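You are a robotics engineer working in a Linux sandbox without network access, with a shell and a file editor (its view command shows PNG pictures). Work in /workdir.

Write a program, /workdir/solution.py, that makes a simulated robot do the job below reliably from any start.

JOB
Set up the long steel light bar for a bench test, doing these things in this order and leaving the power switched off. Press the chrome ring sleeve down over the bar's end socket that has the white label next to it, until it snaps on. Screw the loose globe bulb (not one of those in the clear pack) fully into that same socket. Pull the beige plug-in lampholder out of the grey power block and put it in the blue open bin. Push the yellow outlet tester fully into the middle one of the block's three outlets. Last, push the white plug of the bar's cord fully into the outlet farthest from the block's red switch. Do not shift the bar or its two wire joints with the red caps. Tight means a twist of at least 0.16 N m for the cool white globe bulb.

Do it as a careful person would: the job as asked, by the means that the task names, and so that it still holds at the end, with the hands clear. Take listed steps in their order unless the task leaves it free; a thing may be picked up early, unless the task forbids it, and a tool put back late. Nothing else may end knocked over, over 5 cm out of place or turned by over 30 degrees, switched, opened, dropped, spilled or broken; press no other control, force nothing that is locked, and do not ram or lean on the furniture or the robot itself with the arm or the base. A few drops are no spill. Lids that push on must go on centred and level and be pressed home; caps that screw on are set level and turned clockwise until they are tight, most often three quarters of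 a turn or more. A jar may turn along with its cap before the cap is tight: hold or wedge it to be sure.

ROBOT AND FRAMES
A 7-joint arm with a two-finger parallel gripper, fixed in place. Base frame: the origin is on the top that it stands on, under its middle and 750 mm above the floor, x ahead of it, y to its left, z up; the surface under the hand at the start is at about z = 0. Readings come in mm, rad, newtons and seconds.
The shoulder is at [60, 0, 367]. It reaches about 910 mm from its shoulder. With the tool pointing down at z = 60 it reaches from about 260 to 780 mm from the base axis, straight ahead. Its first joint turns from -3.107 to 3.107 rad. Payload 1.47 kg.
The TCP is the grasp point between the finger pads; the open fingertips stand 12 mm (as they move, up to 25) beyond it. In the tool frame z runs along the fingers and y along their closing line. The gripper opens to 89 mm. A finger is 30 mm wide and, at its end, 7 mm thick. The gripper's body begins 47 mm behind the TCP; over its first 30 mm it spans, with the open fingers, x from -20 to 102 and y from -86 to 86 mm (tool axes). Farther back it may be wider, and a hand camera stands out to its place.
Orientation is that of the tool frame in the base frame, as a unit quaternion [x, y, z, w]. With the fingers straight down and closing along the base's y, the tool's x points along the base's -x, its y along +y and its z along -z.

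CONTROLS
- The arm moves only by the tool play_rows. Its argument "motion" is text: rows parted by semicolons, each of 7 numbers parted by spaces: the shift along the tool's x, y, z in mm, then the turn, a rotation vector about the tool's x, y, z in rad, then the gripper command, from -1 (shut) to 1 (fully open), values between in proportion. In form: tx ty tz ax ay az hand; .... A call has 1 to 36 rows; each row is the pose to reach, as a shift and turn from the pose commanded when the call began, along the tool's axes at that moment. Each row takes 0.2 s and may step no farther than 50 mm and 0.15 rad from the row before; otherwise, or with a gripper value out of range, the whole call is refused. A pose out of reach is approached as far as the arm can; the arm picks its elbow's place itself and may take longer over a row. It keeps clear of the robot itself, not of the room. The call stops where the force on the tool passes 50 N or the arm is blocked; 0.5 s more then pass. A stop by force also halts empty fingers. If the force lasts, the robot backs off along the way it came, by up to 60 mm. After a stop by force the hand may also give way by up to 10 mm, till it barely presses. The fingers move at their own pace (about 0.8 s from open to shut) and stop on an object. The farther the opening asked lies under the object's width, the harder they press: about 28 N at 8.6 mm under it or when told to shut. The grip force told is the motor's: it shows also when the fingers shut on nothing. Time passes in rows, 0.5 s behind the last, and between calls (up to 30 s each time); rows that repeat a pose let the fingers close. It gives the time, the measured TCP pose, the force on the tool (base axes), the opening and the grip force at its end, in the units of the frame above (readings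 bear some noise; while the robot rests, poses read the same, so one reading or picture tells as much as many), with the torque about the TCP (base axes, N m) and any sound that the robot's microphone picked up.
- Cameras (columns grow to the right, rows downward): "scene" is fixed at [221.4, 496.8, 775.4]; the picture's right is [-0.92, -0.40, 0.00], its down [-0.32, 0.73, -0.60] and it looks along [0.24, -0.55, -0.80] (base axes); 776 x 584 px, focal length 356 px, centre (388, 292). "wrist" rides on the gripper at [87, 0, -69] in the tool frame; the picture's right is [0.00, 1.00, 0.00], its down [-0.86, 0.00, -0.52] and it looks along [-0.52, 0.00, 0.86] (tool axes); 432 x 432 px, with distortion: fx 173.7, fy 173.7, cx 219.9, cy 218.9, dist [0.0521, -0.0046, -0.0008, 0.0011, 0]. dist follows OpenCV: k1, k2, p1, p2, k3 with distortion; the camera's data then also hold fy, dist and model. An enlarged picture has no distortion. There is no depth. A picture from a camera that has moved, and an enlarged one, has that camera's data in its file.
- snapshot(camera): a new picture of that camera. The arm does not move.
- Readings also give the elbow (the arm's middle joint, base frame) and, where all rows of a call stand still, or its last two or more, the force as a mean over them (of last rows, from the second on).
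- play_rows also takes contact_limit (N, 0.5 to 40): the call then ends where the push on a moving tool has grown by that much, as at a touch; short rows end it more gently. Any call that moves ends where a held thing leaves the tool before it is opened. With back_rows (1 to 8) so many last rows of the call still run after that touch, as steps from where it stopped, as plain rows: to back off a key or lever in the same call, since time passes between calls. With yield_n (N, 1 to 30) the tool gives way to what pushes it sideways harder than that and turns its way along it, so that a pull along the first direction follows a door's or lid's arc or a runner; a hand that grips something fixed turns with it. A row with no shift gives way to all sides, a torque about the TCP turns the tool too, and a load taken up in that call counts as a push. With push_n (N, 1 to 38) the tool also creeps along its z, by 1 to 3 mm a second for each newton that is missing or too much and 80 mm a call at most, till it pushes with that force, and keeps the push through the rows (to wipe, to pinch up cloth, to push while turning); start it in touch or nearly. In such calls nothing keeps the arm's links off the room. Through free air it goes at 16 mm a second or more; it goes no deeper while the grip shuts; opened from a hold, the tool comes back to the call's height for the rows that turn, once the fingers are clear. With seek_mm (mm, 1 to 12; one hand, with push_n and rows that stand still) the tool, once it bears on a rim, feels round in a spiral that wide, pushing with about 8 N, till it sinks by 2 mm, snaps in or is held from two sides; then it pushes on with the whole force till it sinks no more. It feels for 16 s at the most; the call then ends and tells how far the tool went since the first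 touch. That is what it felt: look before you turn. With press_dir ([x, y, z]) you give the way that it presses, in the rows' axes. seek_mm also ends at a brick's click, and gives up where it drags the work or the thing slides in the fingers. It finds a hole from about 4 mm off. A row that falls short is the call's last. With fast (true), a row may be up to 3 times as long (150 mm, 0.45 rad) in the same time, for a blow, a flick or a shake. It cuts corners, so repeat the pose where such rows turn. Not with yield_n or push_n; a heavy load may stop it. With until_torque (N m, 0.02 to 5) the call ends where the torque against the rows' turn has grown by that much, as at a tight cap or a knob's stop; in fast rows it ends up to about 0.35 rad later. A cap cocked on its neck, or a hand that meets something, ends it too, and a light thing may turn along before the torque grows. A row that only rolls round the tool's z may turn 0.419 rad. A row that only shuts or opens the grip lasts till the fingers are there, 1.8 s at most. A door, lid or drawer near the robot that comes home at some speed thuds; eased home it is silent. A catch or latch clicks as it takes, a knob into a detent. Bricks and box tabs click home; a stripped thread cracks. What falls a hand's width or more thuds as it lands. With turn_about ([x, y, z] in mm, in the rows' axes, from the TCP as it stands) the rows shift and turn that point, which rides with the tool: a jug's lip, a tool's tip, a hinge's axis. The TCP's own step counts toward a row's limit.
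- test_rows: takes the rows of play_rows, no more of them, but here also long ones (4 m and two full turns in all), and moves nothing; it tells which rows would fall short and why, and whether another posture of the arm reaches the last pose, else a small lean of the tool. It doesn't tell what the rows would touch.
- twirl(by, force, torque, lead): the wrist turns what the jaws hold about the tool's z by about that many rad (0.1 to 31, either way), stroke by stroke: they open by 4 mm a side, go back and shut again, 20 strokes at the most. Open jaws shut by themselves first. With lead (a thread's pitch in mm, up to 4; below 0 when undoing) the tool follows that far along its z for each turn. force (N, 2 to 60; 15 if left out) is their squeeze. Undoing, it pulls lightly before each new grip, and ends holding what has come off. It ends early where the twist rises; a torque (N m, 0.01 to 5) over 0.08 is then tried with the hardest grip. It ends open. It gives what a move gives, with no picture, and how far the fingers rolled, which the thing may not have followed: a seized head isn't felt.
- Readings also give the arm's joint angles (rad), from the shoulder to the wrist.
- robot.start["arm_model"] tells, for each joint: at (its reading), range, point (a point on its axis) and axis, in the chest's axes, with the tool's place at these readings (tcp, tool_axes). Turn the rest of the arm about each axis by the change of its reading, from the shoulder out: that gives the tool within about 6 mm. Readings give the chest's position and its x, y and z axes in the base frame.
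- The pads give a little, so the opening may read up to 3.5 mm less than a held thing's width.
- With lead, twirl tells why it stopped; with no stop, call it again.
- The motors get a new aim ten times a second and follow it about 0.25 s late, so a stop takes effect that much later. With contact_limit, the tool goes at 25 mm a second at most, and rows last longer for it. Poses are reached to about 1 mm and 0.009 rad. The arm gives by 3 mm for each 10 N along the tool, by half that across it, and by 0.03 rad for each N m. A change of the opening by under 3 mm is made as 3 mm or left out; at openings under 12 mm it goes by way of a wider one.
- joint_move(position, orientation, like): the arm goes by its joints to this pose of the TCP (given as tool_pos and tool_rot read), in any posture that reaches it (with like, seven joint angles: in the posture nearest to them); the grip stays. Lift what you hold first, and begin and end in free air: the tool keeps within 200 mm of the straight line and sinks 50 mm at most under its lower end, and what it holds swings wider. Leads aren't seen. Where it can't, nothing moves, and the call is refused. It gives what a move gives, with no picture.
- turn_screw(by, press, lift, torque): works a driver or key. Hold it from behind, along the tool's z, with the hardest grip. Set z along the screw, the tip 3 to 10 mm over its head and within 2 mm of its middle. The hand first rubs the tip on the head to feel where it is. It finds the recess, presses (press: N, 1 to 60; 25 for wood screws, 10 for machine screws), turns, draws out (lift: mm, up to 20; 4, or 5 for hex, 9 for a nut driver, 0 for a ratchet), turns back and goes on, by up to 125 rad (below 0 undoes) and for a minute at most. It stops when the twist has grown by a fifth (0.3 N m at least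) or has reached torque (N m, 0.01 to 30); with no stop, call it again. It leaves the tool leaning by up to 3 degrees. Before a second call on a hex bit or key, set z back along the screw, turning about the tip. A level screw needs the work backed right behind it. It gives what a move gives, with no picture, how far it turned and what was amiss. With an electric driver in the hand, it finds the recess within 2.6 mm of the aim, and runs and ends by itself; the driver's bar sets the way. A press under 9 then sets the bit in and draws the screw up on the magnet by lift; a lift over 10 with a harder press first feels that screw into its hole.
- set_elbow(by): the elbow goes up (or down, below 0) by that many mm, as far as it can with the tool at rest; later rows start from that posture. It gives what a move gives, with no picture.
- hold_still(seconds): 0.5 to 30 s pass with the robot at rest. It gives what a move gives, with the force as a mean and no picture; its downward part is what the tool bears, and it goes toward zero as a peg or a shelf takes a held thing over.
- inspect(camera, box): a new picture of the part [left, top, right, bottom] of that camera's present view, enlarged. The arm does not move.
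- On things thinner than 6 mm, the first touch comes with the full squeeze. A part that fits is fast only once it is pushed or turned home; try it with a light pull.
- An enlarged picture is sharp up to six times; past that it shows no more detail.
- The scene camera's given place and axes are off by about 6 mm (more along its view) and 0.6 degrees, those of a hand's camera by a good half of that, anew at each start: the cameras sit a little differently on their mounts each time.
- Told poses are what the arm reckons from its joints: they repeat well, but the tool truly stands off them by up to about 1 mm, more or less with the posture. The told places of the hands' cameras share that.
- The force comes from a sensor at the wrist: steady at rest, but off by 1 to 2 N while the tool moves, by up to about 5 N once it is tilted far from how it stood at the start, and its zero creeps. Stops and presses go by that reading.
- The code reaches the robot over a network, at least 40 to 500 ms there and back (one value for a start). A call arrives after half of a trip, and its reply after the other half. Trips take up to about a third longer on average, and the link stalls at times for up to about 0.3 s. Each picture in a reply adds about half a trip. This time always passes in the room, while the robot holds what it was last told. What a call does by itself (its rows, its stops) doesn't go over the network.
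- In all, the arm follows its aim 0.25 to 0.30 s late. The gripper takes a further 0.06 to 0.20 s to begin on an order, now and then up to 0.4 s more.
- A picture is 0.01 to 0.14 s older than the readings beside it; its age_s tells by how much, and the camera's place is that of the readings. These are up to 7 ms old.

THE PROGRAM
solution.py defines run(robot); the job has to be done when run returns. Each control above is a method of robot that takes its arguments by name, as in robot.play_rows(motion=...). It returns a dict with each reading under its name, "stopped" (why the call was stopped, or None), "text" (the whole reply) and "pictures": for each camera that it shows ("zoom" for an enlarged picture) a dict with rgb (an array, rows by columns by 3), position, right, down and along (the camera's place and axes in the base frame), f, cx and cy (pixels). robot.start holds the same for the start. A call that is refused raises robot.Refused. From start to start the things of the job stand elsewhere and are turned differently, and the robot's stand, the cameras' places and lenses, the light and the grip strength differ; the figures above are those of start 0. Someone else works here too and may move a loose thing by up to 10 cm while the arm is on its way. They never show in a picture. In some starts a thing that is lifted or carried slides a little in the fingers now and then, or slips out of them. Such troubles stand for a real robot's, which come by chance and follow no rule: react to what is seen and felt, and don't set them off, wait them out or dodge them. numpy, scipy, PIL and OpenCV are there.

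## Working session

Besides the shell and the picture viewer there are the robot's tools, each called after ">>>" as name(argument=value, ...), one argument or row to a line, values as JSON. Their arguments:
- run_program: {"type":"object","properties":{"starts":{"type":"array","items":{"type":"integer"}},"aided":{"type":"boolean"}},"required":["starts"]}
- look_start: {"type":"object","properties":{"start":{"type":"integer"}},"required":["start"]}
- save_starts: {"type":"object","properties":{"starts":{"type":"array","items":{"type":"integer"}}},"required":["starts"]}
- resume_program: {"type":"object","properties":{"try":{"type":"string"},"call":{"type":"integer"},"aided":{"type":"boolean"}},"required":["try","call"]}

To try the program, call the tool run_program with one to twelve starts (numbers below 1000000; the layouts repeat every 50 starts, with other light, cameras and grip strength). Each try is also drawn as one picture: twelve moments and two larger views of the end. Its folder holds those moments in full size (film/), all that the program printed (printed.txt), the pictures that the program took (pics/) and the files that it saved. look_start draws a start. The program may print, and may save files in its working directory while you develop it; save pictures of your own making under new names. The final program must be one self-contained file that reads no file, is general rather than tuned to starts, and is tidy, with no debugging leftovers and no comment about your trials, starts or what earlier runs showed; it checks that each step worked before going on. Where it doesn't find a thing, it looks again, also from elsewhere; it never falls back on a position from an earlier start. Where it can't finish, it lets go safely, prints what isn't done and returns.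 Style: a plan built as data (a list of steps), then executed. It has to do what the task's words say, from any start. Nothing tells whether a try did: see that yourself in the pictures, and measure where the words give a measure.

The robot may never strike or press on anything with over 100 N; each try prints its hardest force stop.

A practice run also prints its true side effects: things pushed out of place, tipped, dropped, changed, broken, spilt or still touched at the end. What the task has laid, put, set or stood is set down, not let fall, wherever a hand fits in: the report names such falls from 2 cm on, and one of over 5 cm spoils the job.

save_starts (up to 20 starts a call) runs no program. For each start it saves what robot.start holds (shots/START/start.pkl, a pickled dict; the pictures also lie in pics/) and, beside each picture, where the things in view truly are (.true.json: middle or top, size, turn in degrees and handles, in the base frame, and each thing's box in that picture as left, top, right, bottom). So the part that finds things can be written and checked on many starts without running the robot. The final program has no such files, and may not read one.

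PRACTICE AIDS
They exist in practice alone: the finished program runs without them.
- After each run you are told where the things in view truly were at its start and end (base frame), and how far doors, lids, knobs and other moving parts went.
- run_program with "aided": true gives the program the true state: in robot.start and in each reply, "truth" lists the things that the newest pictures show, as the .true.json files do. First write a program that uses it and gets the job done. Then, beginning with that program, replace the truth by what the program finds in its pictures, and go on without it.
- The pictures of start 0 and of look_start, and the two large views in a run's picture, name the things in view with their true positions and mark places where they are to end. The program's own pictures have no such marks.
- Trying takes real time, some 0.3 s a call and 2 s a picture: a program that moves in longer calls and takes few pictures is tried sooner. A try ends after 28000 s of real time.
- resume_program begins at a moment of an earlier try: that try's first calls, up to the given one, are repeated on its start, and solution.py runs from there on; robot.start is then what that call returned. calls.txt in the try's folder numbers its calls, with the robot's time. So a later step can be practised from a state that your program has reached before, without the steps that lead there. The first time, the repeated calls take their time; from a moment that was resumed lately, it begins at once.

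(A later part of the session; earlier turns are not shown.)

```bash
cd /workdir && cat src/6_job*.py
```

```text
# ---------------------------------------------------------------- the job

def tester_hold(angle, tips, roll=0.0, side=-1, penalty=0.0):
    """A hold of the tester; rolled by a quarter turn, it goes across its thinner way."""
    width = 27 if 45 < roll % 180 < 135 else 31
    return flat_hold(angle, side, tips, width, width + 22, roll, penalty)


def moving_holds(angle, tips, roll=0.0):
    """Holds of the tester from above, tilted by more or less."""
    return [tester_hold(angle + tilt, tips, roll + lean, side, abs(tilt) / 15 + abs(lean) / 4)
            for tilt in (0, 15, -15, 30, -30) for side in (1, -1) for lean in (0, 15, -15)]


def tight_holds(pose, axis):
    """Holds from above, across one of its axes, for a tester that has fallen in among other things."""
    width, across, holds = (71, 31, 27)[axis], pose.R[:, axis], []
    middle = pose(TESTER.spot * (axis > 0))
    if abs(across[2]) < 0.7:
        for side, tilt, aside in grid((1, -1), (0, 20, -20), (0, 10, -10) + (20, -20, 28, -28) * (axis > 0)):
            R = axes_from(side * across, np.cross(side * across, -UP))[:, [0, 2, 1]] * (1, 1, -1)
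            tool = Pose(middle + aside * R[:, 0], turn(across, tilt) @ R).backed(tip_length(width))
            holds.append(Hold(pose.inverse() @ tool, width, width + 8, 0.0, abs(tilt) / 20 + abs(aside) / 10))
    return holds


def plug_hold(side, pitch, roll):
    """A hold of the plug from above. Where it leans aside, the lower finger keeps close to the plug, off the cord."""
    height = abs(roll) / 7 + abs(pitch) / 4 - 5
    hold = flat_hold(pitch - 90, side, (0, height), 23, 31, roll, abs(roll) / 8 + abs(pitch) / 15 + (side < 0))
    return hold._replace(pose=hold.pose.moved((0, roll / 5, 0)))


def in_outlet(y, front, facing):
    """The pose, in the block's frame, of a thing whose point `front` is pushed home onto an outlet."""
    return Pose((0, y, 0), axes_from(np.array([facing, 0.0, 0.0]), -UP)) @ Pose(-np.array(front))


SLEEVE_HOLDS = round_holds(11, 49.5, 66, tilts=(0, 10, 20, 30))
BULB_HOLDS = round_holds(5, 76.5, FULL_OPENING, squeeze=70)
LAMPHOLDER_HOLDS = round_holds(-11, 35, 52, tilts=(0, 10, -10, 20, -20, 30, -30))
SLEEVE_RUN_UP = 50.0
SLEEVE_FOLLOW_THROUGH = 25.0, 31.0      # of the first push, and of any further one
BULB_PITCH = 3.6
BULB_LEAST_TURN = 6.0       # rad; its thread is about twice as long
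BULB_TWIST = 0.26           # N m; well over what counts as tight

# What goes into an outlet has to be taken aslant, and the tester from lying label down. For each way
# that such a thing may lie: the holds that bring it on, how it then lies (None: it is ready to
# go in), and holds that only move it to where the arm can reach those.
TESTER_TURNS = {
    LABEL_DOWN: ([tester_hold(29, (-4, -1.5))], None, moving_holds(-90, (-12, -3), 180)),
    ON_ITS_END: ([tester_hold(123, (-16, -1.5))], LABEL_DOWN, moving_holds(180, (-16, 0))),
    LEANING_BACK: ([tester_hold(133, (-14, -1.5))], LABEL_DOWN, moving_holds(195, (-16, 0))),
    LEANING_OVER: ([tester_hold(118, (-16, -1.5))], LABEL_DOWN, moving_holds(165, (-16, 0))),
    **{rest: ([tester_hold(-147, (-16, 1.5), roll)], ON_ITS_END, moving_holds(-90, (-12, -3), roll))
       for rest, roll in ((LABEL_UP, 0), (ON_ONE_SIDE, -90), (ON_OTHER_SIDE, 90))},
}
PLUG_FROM_ABOVE = [plug_hold(*choice)
                   for choice in grid((1, -1), (0, 12, -12, 24, -24), (0, 7, -7, 14, -14, 19, -19))]
PLUG_ASLANT = flat_hold(-31, 1, (4.5, 9.5), 23, 34)
PLUG_TURNS = {PLUG.rests[0]: ([PLUG_ASLANT], None, PLUG_FROM_ABOVE)}

# seat: its pose when home, in the block's frame; lead: from where it is brought there; prongs: their length;
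# back: how far its back lies behind its origin; opening: that of the fingers as they come down on its back.
Insert = namedtuple("Insert", "thing turns seat lead prongs back opening")
TESTER_INSERT = Insert(TESTER, TESTER_TURNS, in_outlet(0, (17.5, 0, -2.5), -1), (0, 0, HOVER), 18.5, 36, 0)
PLUG_INSERT = Insert(PLUG, PLUG_TURNS, in_outlet(OUTLET_PITCH, (9, 0, 0), 1), (110, 190, 35), 16, 25, 30)
OUTLET_TRIES = [(-0.6, 0.3), (3, 0), (-4, 0), (-1, 1.5), (1.5, -1.5), (-2, -1)]     # where to begin feeling for it

# The cord runs round the red caps and under their wires, so it has to be drawn out low and from slack.
# The crossing is given as (x, y, heading) in the bar's frame, the places to park from the table under the block.
PLUG_CROSSING = [(-148, 123, 34), (-80, 91, 74), (10, 81, 84), (90, 80, 70), (165, 72, 58)]
PLUG_PARKS = [(230, 340), (200, 315), (250, 375), (165, 290), (200, 400)]
PLUG_LIFT = 25.0
CORD_WIDTH = 4.9
CORD_LEANS = 0, 18, -18, 33, -33
CAP_SHIFT = 20.0            # the red caps count as shifted from this distance on


class Job(Bench):
    """The steps of the job. Each raises Trouble unless it has seen or felt that it worked."""

    def __init__(self, robot):
        super().__init__(robot)
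        self.follow_through = SLEEVE_FOLLOW_THROUGH[0]
        self.screwed = 0.0      # rad that the bulb has been turned by
        self.caps = None        # where the two red caps lay before the cord was touched

    # Getting to know the bench

    def survey(self):
        """Finds the block from high above."""
        views = []
        self.room.put("things", Pose(), (150, -900, 0), (900, 900, 130))
        self.room.put("shelf", Pose(), (400, -900, 640), (900, 250, 900))
        self.arm.line(self.arm.pose.raised(min(0.0, 260 - self.arm.pose.p[2])))
        sweep = [-50, 10, 65] if azimuth_of(self.arm.pose.p) < 10 else [65, 10, -50]
        for azimuth in [*sweep, 90, 40, -20, -80]:
            try:
                self.overlook(azimuth)
            except OutOfReach:
                continue
            views.append(self.eye.wide())
            if len(views) >= 3 and (block := search_block(views)).score > 0.4:
                self.set_block(block.pose)
                return self.room.put("things", self.floor, (90, -420, 0), (320, 720, 100))
        raise Trouble("the power block is not to be found")

    def set_block(self, pose):
        self.block, self.floor = pose, standing(*pose.p[:2], 0, pose.yaw)
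        for name, solid in FURNITURE.items():
            self.room.put(name, self.floor, *solid)
        self.note(LAMPHOLDER, LAMPHOLDER.rests[0].moved(self.floor([0, -OUTLET_PITCH, 0])))

    def set_bar(self, pose):
        self.bar = pose
        self.room.put("bar", pose, (-53, -23.5, -RIM_HEIGHT), (53, 460, 20 - RIM_HEIGHT))
        self.room.put("socket", pose, (-8, -8, -RIM_HEIGHT), (8, 8, -10), 10)
        self.room.put("other sockets", pose, (-10, 137, -RIM_HEIGHT), (10, 440, -10), 10)

    def by_bar(self, x, y, height=0.0):
        """A point given in the bar's frame, at a height over the table."""
        return self.bar([x, y, height - RIM_HEIGHT])

    def learn_mount(self):
        """Looks at the two free outlets from five sides, which fixes their place and the camera's mount."""
        middle, views, poses = self.block([0, OUTLET_PITCH / 2, 0]), [], []
        for distance, slant, swing in (260, 20, 0), (190, 30, 70), (170, 10, 0), (190, 30, -70), (260, 35, 130):
            try:
                self.look_at(middle, distance, slant, swing)
            except OutOfReach:
                continue
            view = self.eye.zoom(middle, 60)
            match = fit(OUTLETS, [view], poses[-1] if poses else self.block, (12, 12, 2, 0, 0, 2), 1.5)[0]
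            if match.score > 0.4:
                views.append(view), poses.append(match.pose)
        if len(views) < 3:
            raise Trouble("the outlets are not clearly seen")
        self.eye.mount, block = calibrate(OUTLETS, views, poses, BLOCK_TOP)
        self.set_block(block)

    def find_bar(self):
        """Finds the bar's labelled end from above, and makes sure of it from nearer by."""
        for _ in self.lookouts(self.floor([40, 480, 0]), RIM_HEIGHT):
            guess = search_bar(self.eye.wide(), self.on_bench)
            if guess.score > 0.25:
                for view in self.views_of(guess.pose([0, 50, 0]), 260, 130):
                    match = fit(BAR, [view], guess.pose, (10, 10, 0, 0, 0, 8), 2)[0]
                    if match.score > 0.38:
                        return self.set_bar(match.pose)
        raise Trouble("the light bar is not to be found")

    def find_loose_things(self):
        """Finds what stands about, so that the hand can go low round it."""
        self.find(BIN, self.floor([200, -30, 0]))
        self.find(TESTER, self.floor([100, 150, 0]))
        self.find(BULB, self.by_bar(120, -120))
        self.room.remove("things")

    def find_socket(self):
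        """The exact place of the labelled socket, from close above."""
        for view in self.views_of(self.bar.p, 190, 45):
            match = fit(SOCKET, [view], self.bar, (15, 15, 0, 0, 0, 0), 1.5)[0]
            if match.score > 0.3:
                return self.set_bar(match.pose)
        raise Trouble("the socket is not clearly seen")

    def fetch(self, thing, holds, near, then=lambda grasp: []):
        """Finds a thing and takes hold of it, following it if it is moved meanwhile."""
        for _ in range(4):
            self.find(thing, near)
            try:
                return self.pick(thing, holds, then)
            except Moved as trouble:
                print(f"Looking again: {trouble}.")
                across = self.hold.pose.R[:, 1]
                holds = [hold._replace(penalty=hold.penalty + abs(hold.pose.R[:, 1] @ across)) for hold in holds]
        raise Trouble(f"the {thing.name} could not be taken")

    # The sleeve and the bulb

    def press_sleeve(self):
        arm = self.arm
        if self.stands_in(SLEEVE, Pose(self.bar.p + 2.5 * UP)):
            self.pick(SLEEVE, SLEEVE_HOLDS)
            self.lift()
        elif not self.load:
            self.find_socket()
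            self.fetch(SLEEVE, SLEEVE_HOLDS, self.bar.p)
            self.lift()
        with arm.folding():
            seat = self.carry([(0, pose) for pose in turned(Pose(self.bar.p + 2.5 * UP))], skip=["socket", "bar"])
        self.line_up(seat, 26)
        arm.listen()
        self.sink_into(seat, 1.5)
        if not arm.heard("snap"):
            # The snap takes more force than the fingers can keep up, so the push is a brisk one.
            over = arm.pose
            arm.line(over.raised(SLEEVE_RUN_UP), stride=10)
            self.check_hold()
            arm.nudge(-(SLEEVE_RUN_UP + self.follow_through) * UP, fast=True)
            self.follow_through = SLEEVE_FOLLOW_THROUGH[1]
            arm.line(over.raised(arm.pose.p[2] - over.p[2]), stride=10)     # undoes the bar's creep under the load
        if not arm.heard("snap"):
            raise BadHold("the sleeve did not snap on")
        self.let_go()
        self.note(SLEEVE, seat)

    def set_bulb(self):
        if self.stands_in(BULB, Pose(self.bar.p + 40 * UP)):
            return
        if not self.load:
            self.find_socket()
            self.fetch(BULB, BULB_HOLDS, self.bar.p)
            self.lift()
        with self.arm.folding():
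            seat = self.carry([(0, pose) for pose in turned(Pose(self.bar.p + 44.5 * UP))])
        self.line_up(seat, 25)
        self.sink_into(seat, 2)
        self.arm.nudge(-UP)
        self.screw(min(2.5, 2.7 - self.arm.q[6]), 0.2, until_torque=0.1)
        self.let_go()

    def tighten_bulb(self):
        arm, backed_off = self.arm, False
        self.note(BULB, Pose(np.r_[self.bar.p[:2], self.places[BULB.name].p[2]]))
        grasps = turned(Pose(self.places[BULB.name].p + 5 * UP, pointing_down(0)))
        arm.grip(FULL_OPENING)
        with arm.folding():
            grasp = arm.approach([(0, [taking(grasp)], grasp) for grasp in grasps], FULL_OPENING, [BULB.name])
        arm.line(grasp, stride=10, touch=5)
        for _ in range(12):
            if self.stroke(3.6) < BULB_TWIST:
                continue
            if self.screwed > BULB_LEAST_TURN or backed_off:
                break
            backed_off = True       # tight so soon, it sits askew on the thread
            for _ in range(2):
                self.stroke(-max(0.5, min(3.6, self.screwed + 0.5)))
        else:
            raise Trouble("the bulb does not get tight")
        self.room.put(BULB.name, self.places[BULB.name], *BULB.bulk[:2], 46)    # the least push would shift the bar
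        arm.line(arm.pose.raised(100), stride=25)

    def stroke(self, angle):
        """Takes a new grip on the bulb and turns it by so many rad, or till it is tight; gives the twist."""
        arm, bulb = self.arm, self.places[BULB.name]
        self.roll(-1.8 * np.sign(angle) - arm.q[6], 0.4)
        arm.settle(Pose(bulb.p + 5 * UP, pointing_down(arm.pose.yaw)))
        if arm.grip(70) < 73:
            raise Trouble("the bulb is not in the socket")
        idle, before = arm.moment[2], self.screwed
        if angle > 0:
            arm.nudge(-0.8 * UP)
            stopped = self.screw(angle, 0.12, until_torque=0.1)
            while stopped and arm.q[6] < 2.8 and abs(arm.moment[2] - idle) < BULB_TWIST:
                self.screw(0.05, 0.05)
        else:
            self.screw(angle, 0.12)
        self.note(BULB, bulb.raised((before - self.screwed) * BULB_PITCH / (2 * np.pi)))
        twist = abs(arm.moment[2] - idle)
        arm.grip(FULL_OPENING)
        return twist

    def roll(self, angle, stride, lead=0.0, **options):
        """Turns the tool about its own axis by so many rad, going down a thread of this lead."""
        angles = np.linspace(0, angle, int(abs(angle) / stride - 1e-6) + 2)[1:]
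        return self.arm.play([(0, 0, a * lead / (2 * np.pi), 0, 0, a) for a in angles], **options)

    def screw(self, angle, stride, **options):
        """Turns the bulb down its thread; tells whether that was stopped."""
        before = self.arm.q[6]
        stopped = self.roll(angle, stride, BULB_PITCH, **options)
        self.screwed += self.arm.q[6] - before
        return stopped

    # The lampholder

    def bin_lampholder(self):
        arm = self.arm
        place = self.find(BIN, self.floor([200, -30, 0]))
        if not self.load:
            self.pull_lampholder()
        tools = [(abs(aside) / 20, Pose(place.p - 25 * UP, pointing_down(place.yaw + flip + aside)))
                 for flip in (0, 180) for aside in (0, 15, -15)]
        seat = self.carry([(cost, tool @ self.held) for cost, tool in tools], skip=[BIN.name])
        if self.eye.zoom(place.p, 115).share_within(BLUE, place(grid((-60, 60), (-88, 88), (-75, 0)))) < 0.86:
            raise Trouble("the bin has moved")
        arm.line(self.tool_for(seat).raised(20), stride=10, touch=4)
        if self.touch_down(seat, beyond=20) > 20:
            raise Trouble("the lampholder met the bin's rim")
        self.let_go()

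    def pull_lampholder(self):
        arm, place = self.arm, self.places[LAMPHOLDER.name]
        self.pick(LAMPHOLDER, LAMPHOLDER_HOLDS)
        arm.listen()
        arm.line(arm.pose.raised(40), stride=20)
        if not arm.heard("pop"):
< truncated lines 303-399 >
...ised(-3), stride=2, touch=3):
                for effort in partial(arm.press, 37), arm.wiggle, partial(arm.add_load, 0.6):
                    effort()
                    if arm.heard("snap") or arm.reply["stopped"]:
                        break
                arm.add_load(-1)
            else:
                self.forget(insert.thing)
            arm.grip(insert.opening)
            arm.line(tool.raised(70), stride=15)
        if not arm.heard("snap"):
            raise Trouble(f"the {insert.thing.name} did not snap in")
        self.note(insert.thing, seat)
        arm.listen()

    # The cord

    def cap_corners(self):
        """The near and the far corner of what the two red caps cover, in the bar's frame; the caps may touch."""
        point = self.by_bar(-78, 204, 8)
        for view in self.views_of(point, 280, 130, slant=0):
            if caps := view.patch_points(RED, point, 110)[:2]:
                corners = np.percentile(self.bar.local(np.vstack(caps))[:, :2], (3, 97), axis=0)
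                if norm(corners[1] - corners[0]) > 32:      # more than one cap's length
                    return corners
        raise Trouble("the red caps are not to be seen")

    def note_caps(self):
        self.caps = self.cap_corners()

    def cap_shifts(self):
        """How the near and the far cap have shifted, in the bar's frame."""
        if self.caps is None:
            raise Trouble("it is not known where the red caps lay")
        return self.cap_corners() - self.caps

    def check_caps(self):
        shift = norm(self.cap_shifts(), axis=1).max()
        if shift > CAP_SHIFT:
            raise Trouble(f"a red cap is seen {shift:.0f} mm from its place")

    def lay(self, rest, next_holds=()):
        """The plug is towed to its place: its cord, if lifted, would lift the wires and their caps."""
        if self.load is not PLUG:
            return super().lay(rest, next_holds)

        def retaking(pose):
            return [taking(pose @ standing(0, 0, yaw=spring) @ PLUG_ASLANT.pose) for spring in (0, -10, -20)]

        def towing(pose):
            round_bulb = self.by_bar(160, -20, PLUG_LIFT) + self.tool_for(pose).p - pose.p * (1, 1, 0)
            return curve(arm.pose, [round_bulb] * int(along > 0), self.tool_for(pose).raised(PLUG_LIFT))

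        arm, (across, along, _) = self.arm, self.bar.local(self.arm.pose.p)
        if along > 0 and across < 50:       # not yet over the bar, it has no slack
            return self.leave_plug()
        parks = [(i / 3 + abs(aside) / 40, self.floor @ standing(x, y, yaw=90 + aside) @ rest)
                 for i, (x, y) in enumerate(PLUG_PARKS) for aside in (0, 10, -10, 20, -20, 40, -40)]
        parks = [(cost + self.wear(pose), pose) for cost, pose in parks]
        try:
            options = [(cost, [[arm.pose, *towing(pose), *leaving(self.tool_for(pose))[1:]], *retaking(pose)], pose)
                       for cost, pose in parks]
            pose = arm.choose(options, self.hold.opening)[0]
            self.tow(towing(pose))
        except OutOfReach:
            pose = self.carry(parks, retaking)
        self.set_down(pose)

    def free_plug(self):
        """Where the robot's stand leaves no room to grasp the plug, draws it away with the fingertips on its top."""
        arm = self.arm
        for _ in range(3):
            top = self.find(PLUG, self.by_bar(*PLUG_CROSSING[0][:2])).p + 8 * UP
            lack = 82 - self.room.gap_to("stand", top)
            if lack < 14:
                return
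            tools = [(abs(tilt) / 15, Pose(top, pointing_down(azimuth, tilt)).backed(tip_length(0)))
                     for azimuth, tilt in grid(range(0, 360, 30), (0, 10, -10, 20, -20))]
            arm.grip(0)
            tool = arm.approach([(cost, [[tool.raised(HOVER), tool]], tool) for cost, tool in tools], 0, [PLUG.name])
            arm.line(tool.raised(12), stride=15)
            arm.line(tool.raised(-3), stride=2, touch=3)
            arm.line(arm.pose.moved(lack * level(azimuth_of(top)) - UP), stride=4)
            arm.line(arm.pose.raised(HOVER), stride=15)
        raise Trouble("the plug stays close to the robot's stand")

    def cross_bar(self):
        """Takes the plug low over the bar, to the side from which the cord can be drawn out."""
        def clearance(tool):
            beside_stand = self.room.gap_to("stand", tool(hand_points(31))).min()
            return min(arm.hand_gap(tool, 31, [PLUG.name]), 7) + min(beside_stand, 15)

        @lru_cache(maxsize=None)
        def passing(x, y, heading):
            return max((arm.leant(self.by_bar(x, y + aside, 33), pointing_down(self.bar.yaw + heading))
                        for aside in range(0, 21, 4)), key=clearance)

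        def crossing(grasp):
            flip = 180 * (grasp.R[:, 0] @ self.places[PLUG.name].R[:, 0] < 0)
            ahead = [stop for stop in PLUG_CROSSING[:-1] if stop[0] > self.bar.local(grasp.p)[0] + 20]
            return [passing(x, y, heading + flip) for x, y, heading in [*ahead, PLUG_CROSSING[-1]]]

        arm, higher = self.arm, 12 if self.load else 0      # after being held up on the way
        if not self.load:
            self.fetch(PLUG, PLUG_FROM_ABOVE, self.by_bar(*PLUG_CROSSING[0][:2]), crossing)
        self.lift(higher or PLUG_LIFT)
        self.tow([stop.raised(higher) for stop in crossing(arm.pose)])
        self.leave_plug()

    def leave_plug(self):
        carried = self.arm.pose @ self.held
        self.set_down(Pose(np.r_[carried.p[:2], PLUG.rests[0].p[2]], carried.R))

    def pay_out(self, far):
        """Carries cord out beyond the red caps till its loop lies at y = far, so that the plug draws on slack."""
        reached, carried = 0.0, False
        for _ in range(5):
            before, reached = reached, self.loop_end()
            lack = far - reached
            if lack < 18 or carried and reached < before + 8:       # far enough, or as far as it will go
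                return
            options = [way for strand in self.strands() for way in self.cord_ways(strand, min(90 + 1.3 * lack, 230))]
            carried = self.carry_cord(*self.arm.approach(options, 36))
        raise Trouble("the cord does not stay out")

    def cord_crossing(self, view, start, end, slants):
        """Where the cord first crosses a line given in the bar's frame, as a pose with y along the cord; or None."""
        start, end = self.by_bar(*start, 3), self.by_bar(*end, 3)
        distances, yaws = grid(np.arange(norm(end - start)), azimuth_of(end - start) + np.array(slants)).T
        middles = start + distances[:, None] * unit(end - start)
        scores = view.ridges(middles, np.array([level(yaw + 90) for yaw in yaws]))
        if scores.max() < 0.25:
            return None
        best = (scores * (distances < distances[scores > 0.25].min() + 15)).argmax()
        return standing(*middles[best, :2], 0, yaws[best])

    def strands(self):
        """Places to take the outer strand of the cord's loop."""
        middle = self.by_bar(-245, 115)
        self.look_at(middle, 280, slant=0)
        view = self.eye.zoom(middle, 140)
        found = [self.cord_crossing(view, (-370, y), (-140, y), range(-50, 66, 5)) for y in range(40, 215, 25)]
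        return [pose for pose in found if pose and self.room.gap_to("stand", pose.p) > 25]

    def loop_end(self):
        """How far along the bar the cord's loop reaches; a loop that bulges out to the side counts for more."""
        for view in self.views_of(self.by_bar(-145, 320), 280, 140, slant=0):
            tip, side = (self.cord_crossing(view, (x, 460), (x, 190), range(-60, 61, 5)) for x in (-145, -235))
            if tip:
                return max(self.bar.local(pose.p)[1] + bonus for pose, bonus in ((tip, 0), (side, 20)) if pose)
        raise Trouble("the cord's loop is not clearly seen")

    def cord_ways(self, strand, wanted):
        """Options for taking the cord at a place and carrying it about the wanted distance along its loop."""
        arm, options, (x, y, _) = self.arm, [], self.bar.local(strand.p)
        for flip, lean, end_y in grid((0, 180), CORD_LEANS, (290, 270, 250, 230)):
            R = pointing_down(strand.yaw + 90 + flip)
            grasp = arm.leant(strand.p, R, R[:, 1], lean)
            stops = [(min(max(x + 20, 0.5 * x - 115), -190), (y + end_y) / 2, 88), (0.45 * x - 78, end_y, 72)]
            way = [arm.leant(self.by_bar(x, y, 32), pointing_down(self.bar.yaw + heading + flip))
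                   for x, y, heading in stops]
            way.append(way[-1].raised(-24))
            cost = (abs(np.hypot(stops[1][0] - x, end_y - y) - wanted) + 290 - end_y) / 30 + abs(lean) / 12
            options.append((cost, [[grasp.raised(80), grasp, *way, way[-1].raised(100)]], (grasp, way)))
        return options

    def carry_cord(self, grasp, way):
        """Takes the cord and lays it down at the end of a way; tells whether it stayed in the fingers."""
        arm = self.arm
        arm.grip(36)
        arm.line(grasp.raised(15), stride=20)
        arm.line(grasp.raised(-6), stride=2, touch=3)
        arm.nudge(0.7 * UP)
        arm.grip(0)
        for pose in [arm.pose.raised(20), *way]:
            if abs(arm.width - CORD_WIDTH) > 2.5 or arm.line(pose, stride=15):
                break
        carried = arm.pose.is_like(way[-1])
        arm.grip(36)
        arm.line(arm.pose.raised(100), stride=25)
        return carried

    def draw_cord(self):
        """Draws the slack through under the wires by taking the plug halfway to the block."""
        if not self.load:
            self.fetch(PLUG, PLUG_FROM_ABOVE, self.by_bar(*PLUG_CROSSING[-1][:2]))
            self.lift(PLUG_LIFT)
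        self.lay(PLUG.rests[0])

    def ease_cord(self):
        """The paid-out loop bends the cord's end against the near red cap, so it is eased back, a little at a time."""
        for _ in range(5):
            near, far = self.cap_shifts()[:, 1]
            excess = near + min(far, 0)     # once the loop bears on the far cap, that one gives way as well
            if excess < 5:
                return
            strands = self.strands()
            options = [way for strand in strands[2:] or strands[-1:]    # close to its end, the cord would drag the caps
                       for way in self.easing_ways(strand, min(4 * excess, 35))]
            self.carry_cord(*self.arm.approach(options, 36))

    def easing_ways(self, strand, distance):
        """Options for taking the cord at a place and pushing it toward its end, or more toward the bar."""
        arm, options = self.arm, []
        for flip, lean, veer in grid((0, 180), CORD_LEANS, (0, 20, 40)):
            R, shift = pointing_down(strand.yaw + 90 + flip), distance * level(self.bar.yaw - 50 + veer)
            grasp = arm.leant(strand.p, R, R[:, 1], lean)
            end = arm.leant(strand.p + shift, turn(UP, -veer / 3) @ R, R[:, 1], lean)
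            way = [end.raised(10), end.raised(3)]
            cost = abs(self.bar.local(strand.p)[1] - 165) / 30 + abs(lean) / 12 + veer / 15
            options.append((cost, [[grasp.raised(80), grasp, *way, end.raised(100)]], (grasp, way)))
        return options

    # Ending, and getting out of trouble

    def stand_clear(self):
        self.arm.grip(60)
        self.overlook(0)

    def recover(self, afresh):
        """After trouble: brings the hand up; to begin afresh, lays down what it holds."""
        arm = self.arm
        del arm.refused[:-2]
        if not self.still_held():
            arm.line(arm.pose.raised(max(0.0, 170 - arm.pose.p[2])), stride=15)
            return
        carried = (arm.pose @ self.held).p
        low = self.load is PLUG and self.room.gap_to("block", carried) > 60
        arm.line(arm.pose.raised(max(0.0, (8 + PLUG_LIFT if low else 110) - carried[2])), stride=10)
        if self.load is TESTER or afresh and self.load is not LAMPHOLDER:
            self.lay(rest_of(self.load, self.places[self.load.name]))

    def give_up(self):
        """Sets down what the hand holds, at worst right where it is, and lifts the hand."""
        with suppress(Trouble):
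            if self.still_held():
                self.lay(rest_of(self.load, self.places[self.load.name]))
        with suppress(Trouble):
            if self.still_held():
                self.arm.line(self.arm.pose.raised(-self.arm.pose.p[2]), stride=10, touch=3)
                self.let_go()
        with suppress(Trouble):
            self.recover(False)


# needed: whether the plan has to end when the step fails.
Step = namedtuple("Step", "title action tries needed", defaults=[True])


def build_plan(job):
    return [
        Step("find the power block", job.survey, 2),
        Step("measure the outlets", job.learn_mount, 2),
        Step("find the light bar", job.find_bar, 2),
        Step("find the bin, the tester and the bulb", job.find_loose_things, 2),
        Step("press the sleeve onto the labelled socket", job.press_sleeve, 8),
        Step("set the bulb in that socket", job.set_bulb, 6),
        Step("screw the bulb tight", job.tighten_bulb, 3),
        Step("move the lampholder from the block to the bin", job.bin_lampholder, 6),
        Step("push the tester into the middle outlet", partial(job.plug_in, TESTER_INSERT), 8),
        Step("note where the red caps lie", job.note_caps, 2, needed=False),
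        Step("make room round the plug", job.free_plug, 2, needed=False),
        Step("bring the plug across the bar", job.cross_bar, 5),
        Step("pay out slack cord", partial(job.pay_out, 350), 2, needed=False),
        Step("draw the cord halfway", job.draw_cord, 5),
        Step("pay out more cord", partial(job.pay_out, 385), 2, needed=False),
        Step("push the plug into the outlet farthest from the switch", partial(job.plug_in, PLUG_INSERT), 8),
        Step("ease the slack cord back", job.ease_cord, 2, needed=False),
        Step("leave the red caps where they were", job.check_caps, 2, needed=False),
        Step("take the hand away", job.stand_clear, 2, needed=False),
    ]


def carry_out(job, step):
    """Does a step, with its further tries; tells whether it is done."""
    for attempt in range(step.tries):
        try:
            step.action()
            return True
        except Trouble as trouble:
            print(f"While trying to {step.title}: {trouble}.")
            afresh = isinstance(trouble, BadHold) or attempt % 3 == 2
        try:
            job.recover(afresh)
        except Trouble as trouble:
            print(f"While clearing up: {trouble}.")
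    return False


def run(robot):
    job, undone = Job(robot), []
    plan = build_plan(job)
    for index, step in enumerate(plan):
        if carry_out(job, step):
            continue
        if step.needed:
            job.give_up()
            undone += plan[index:]
            break
        undone.append(step)
    print("Not done: " + "; ".join(step.title for step in undone) if undone else "The job is done.")
```

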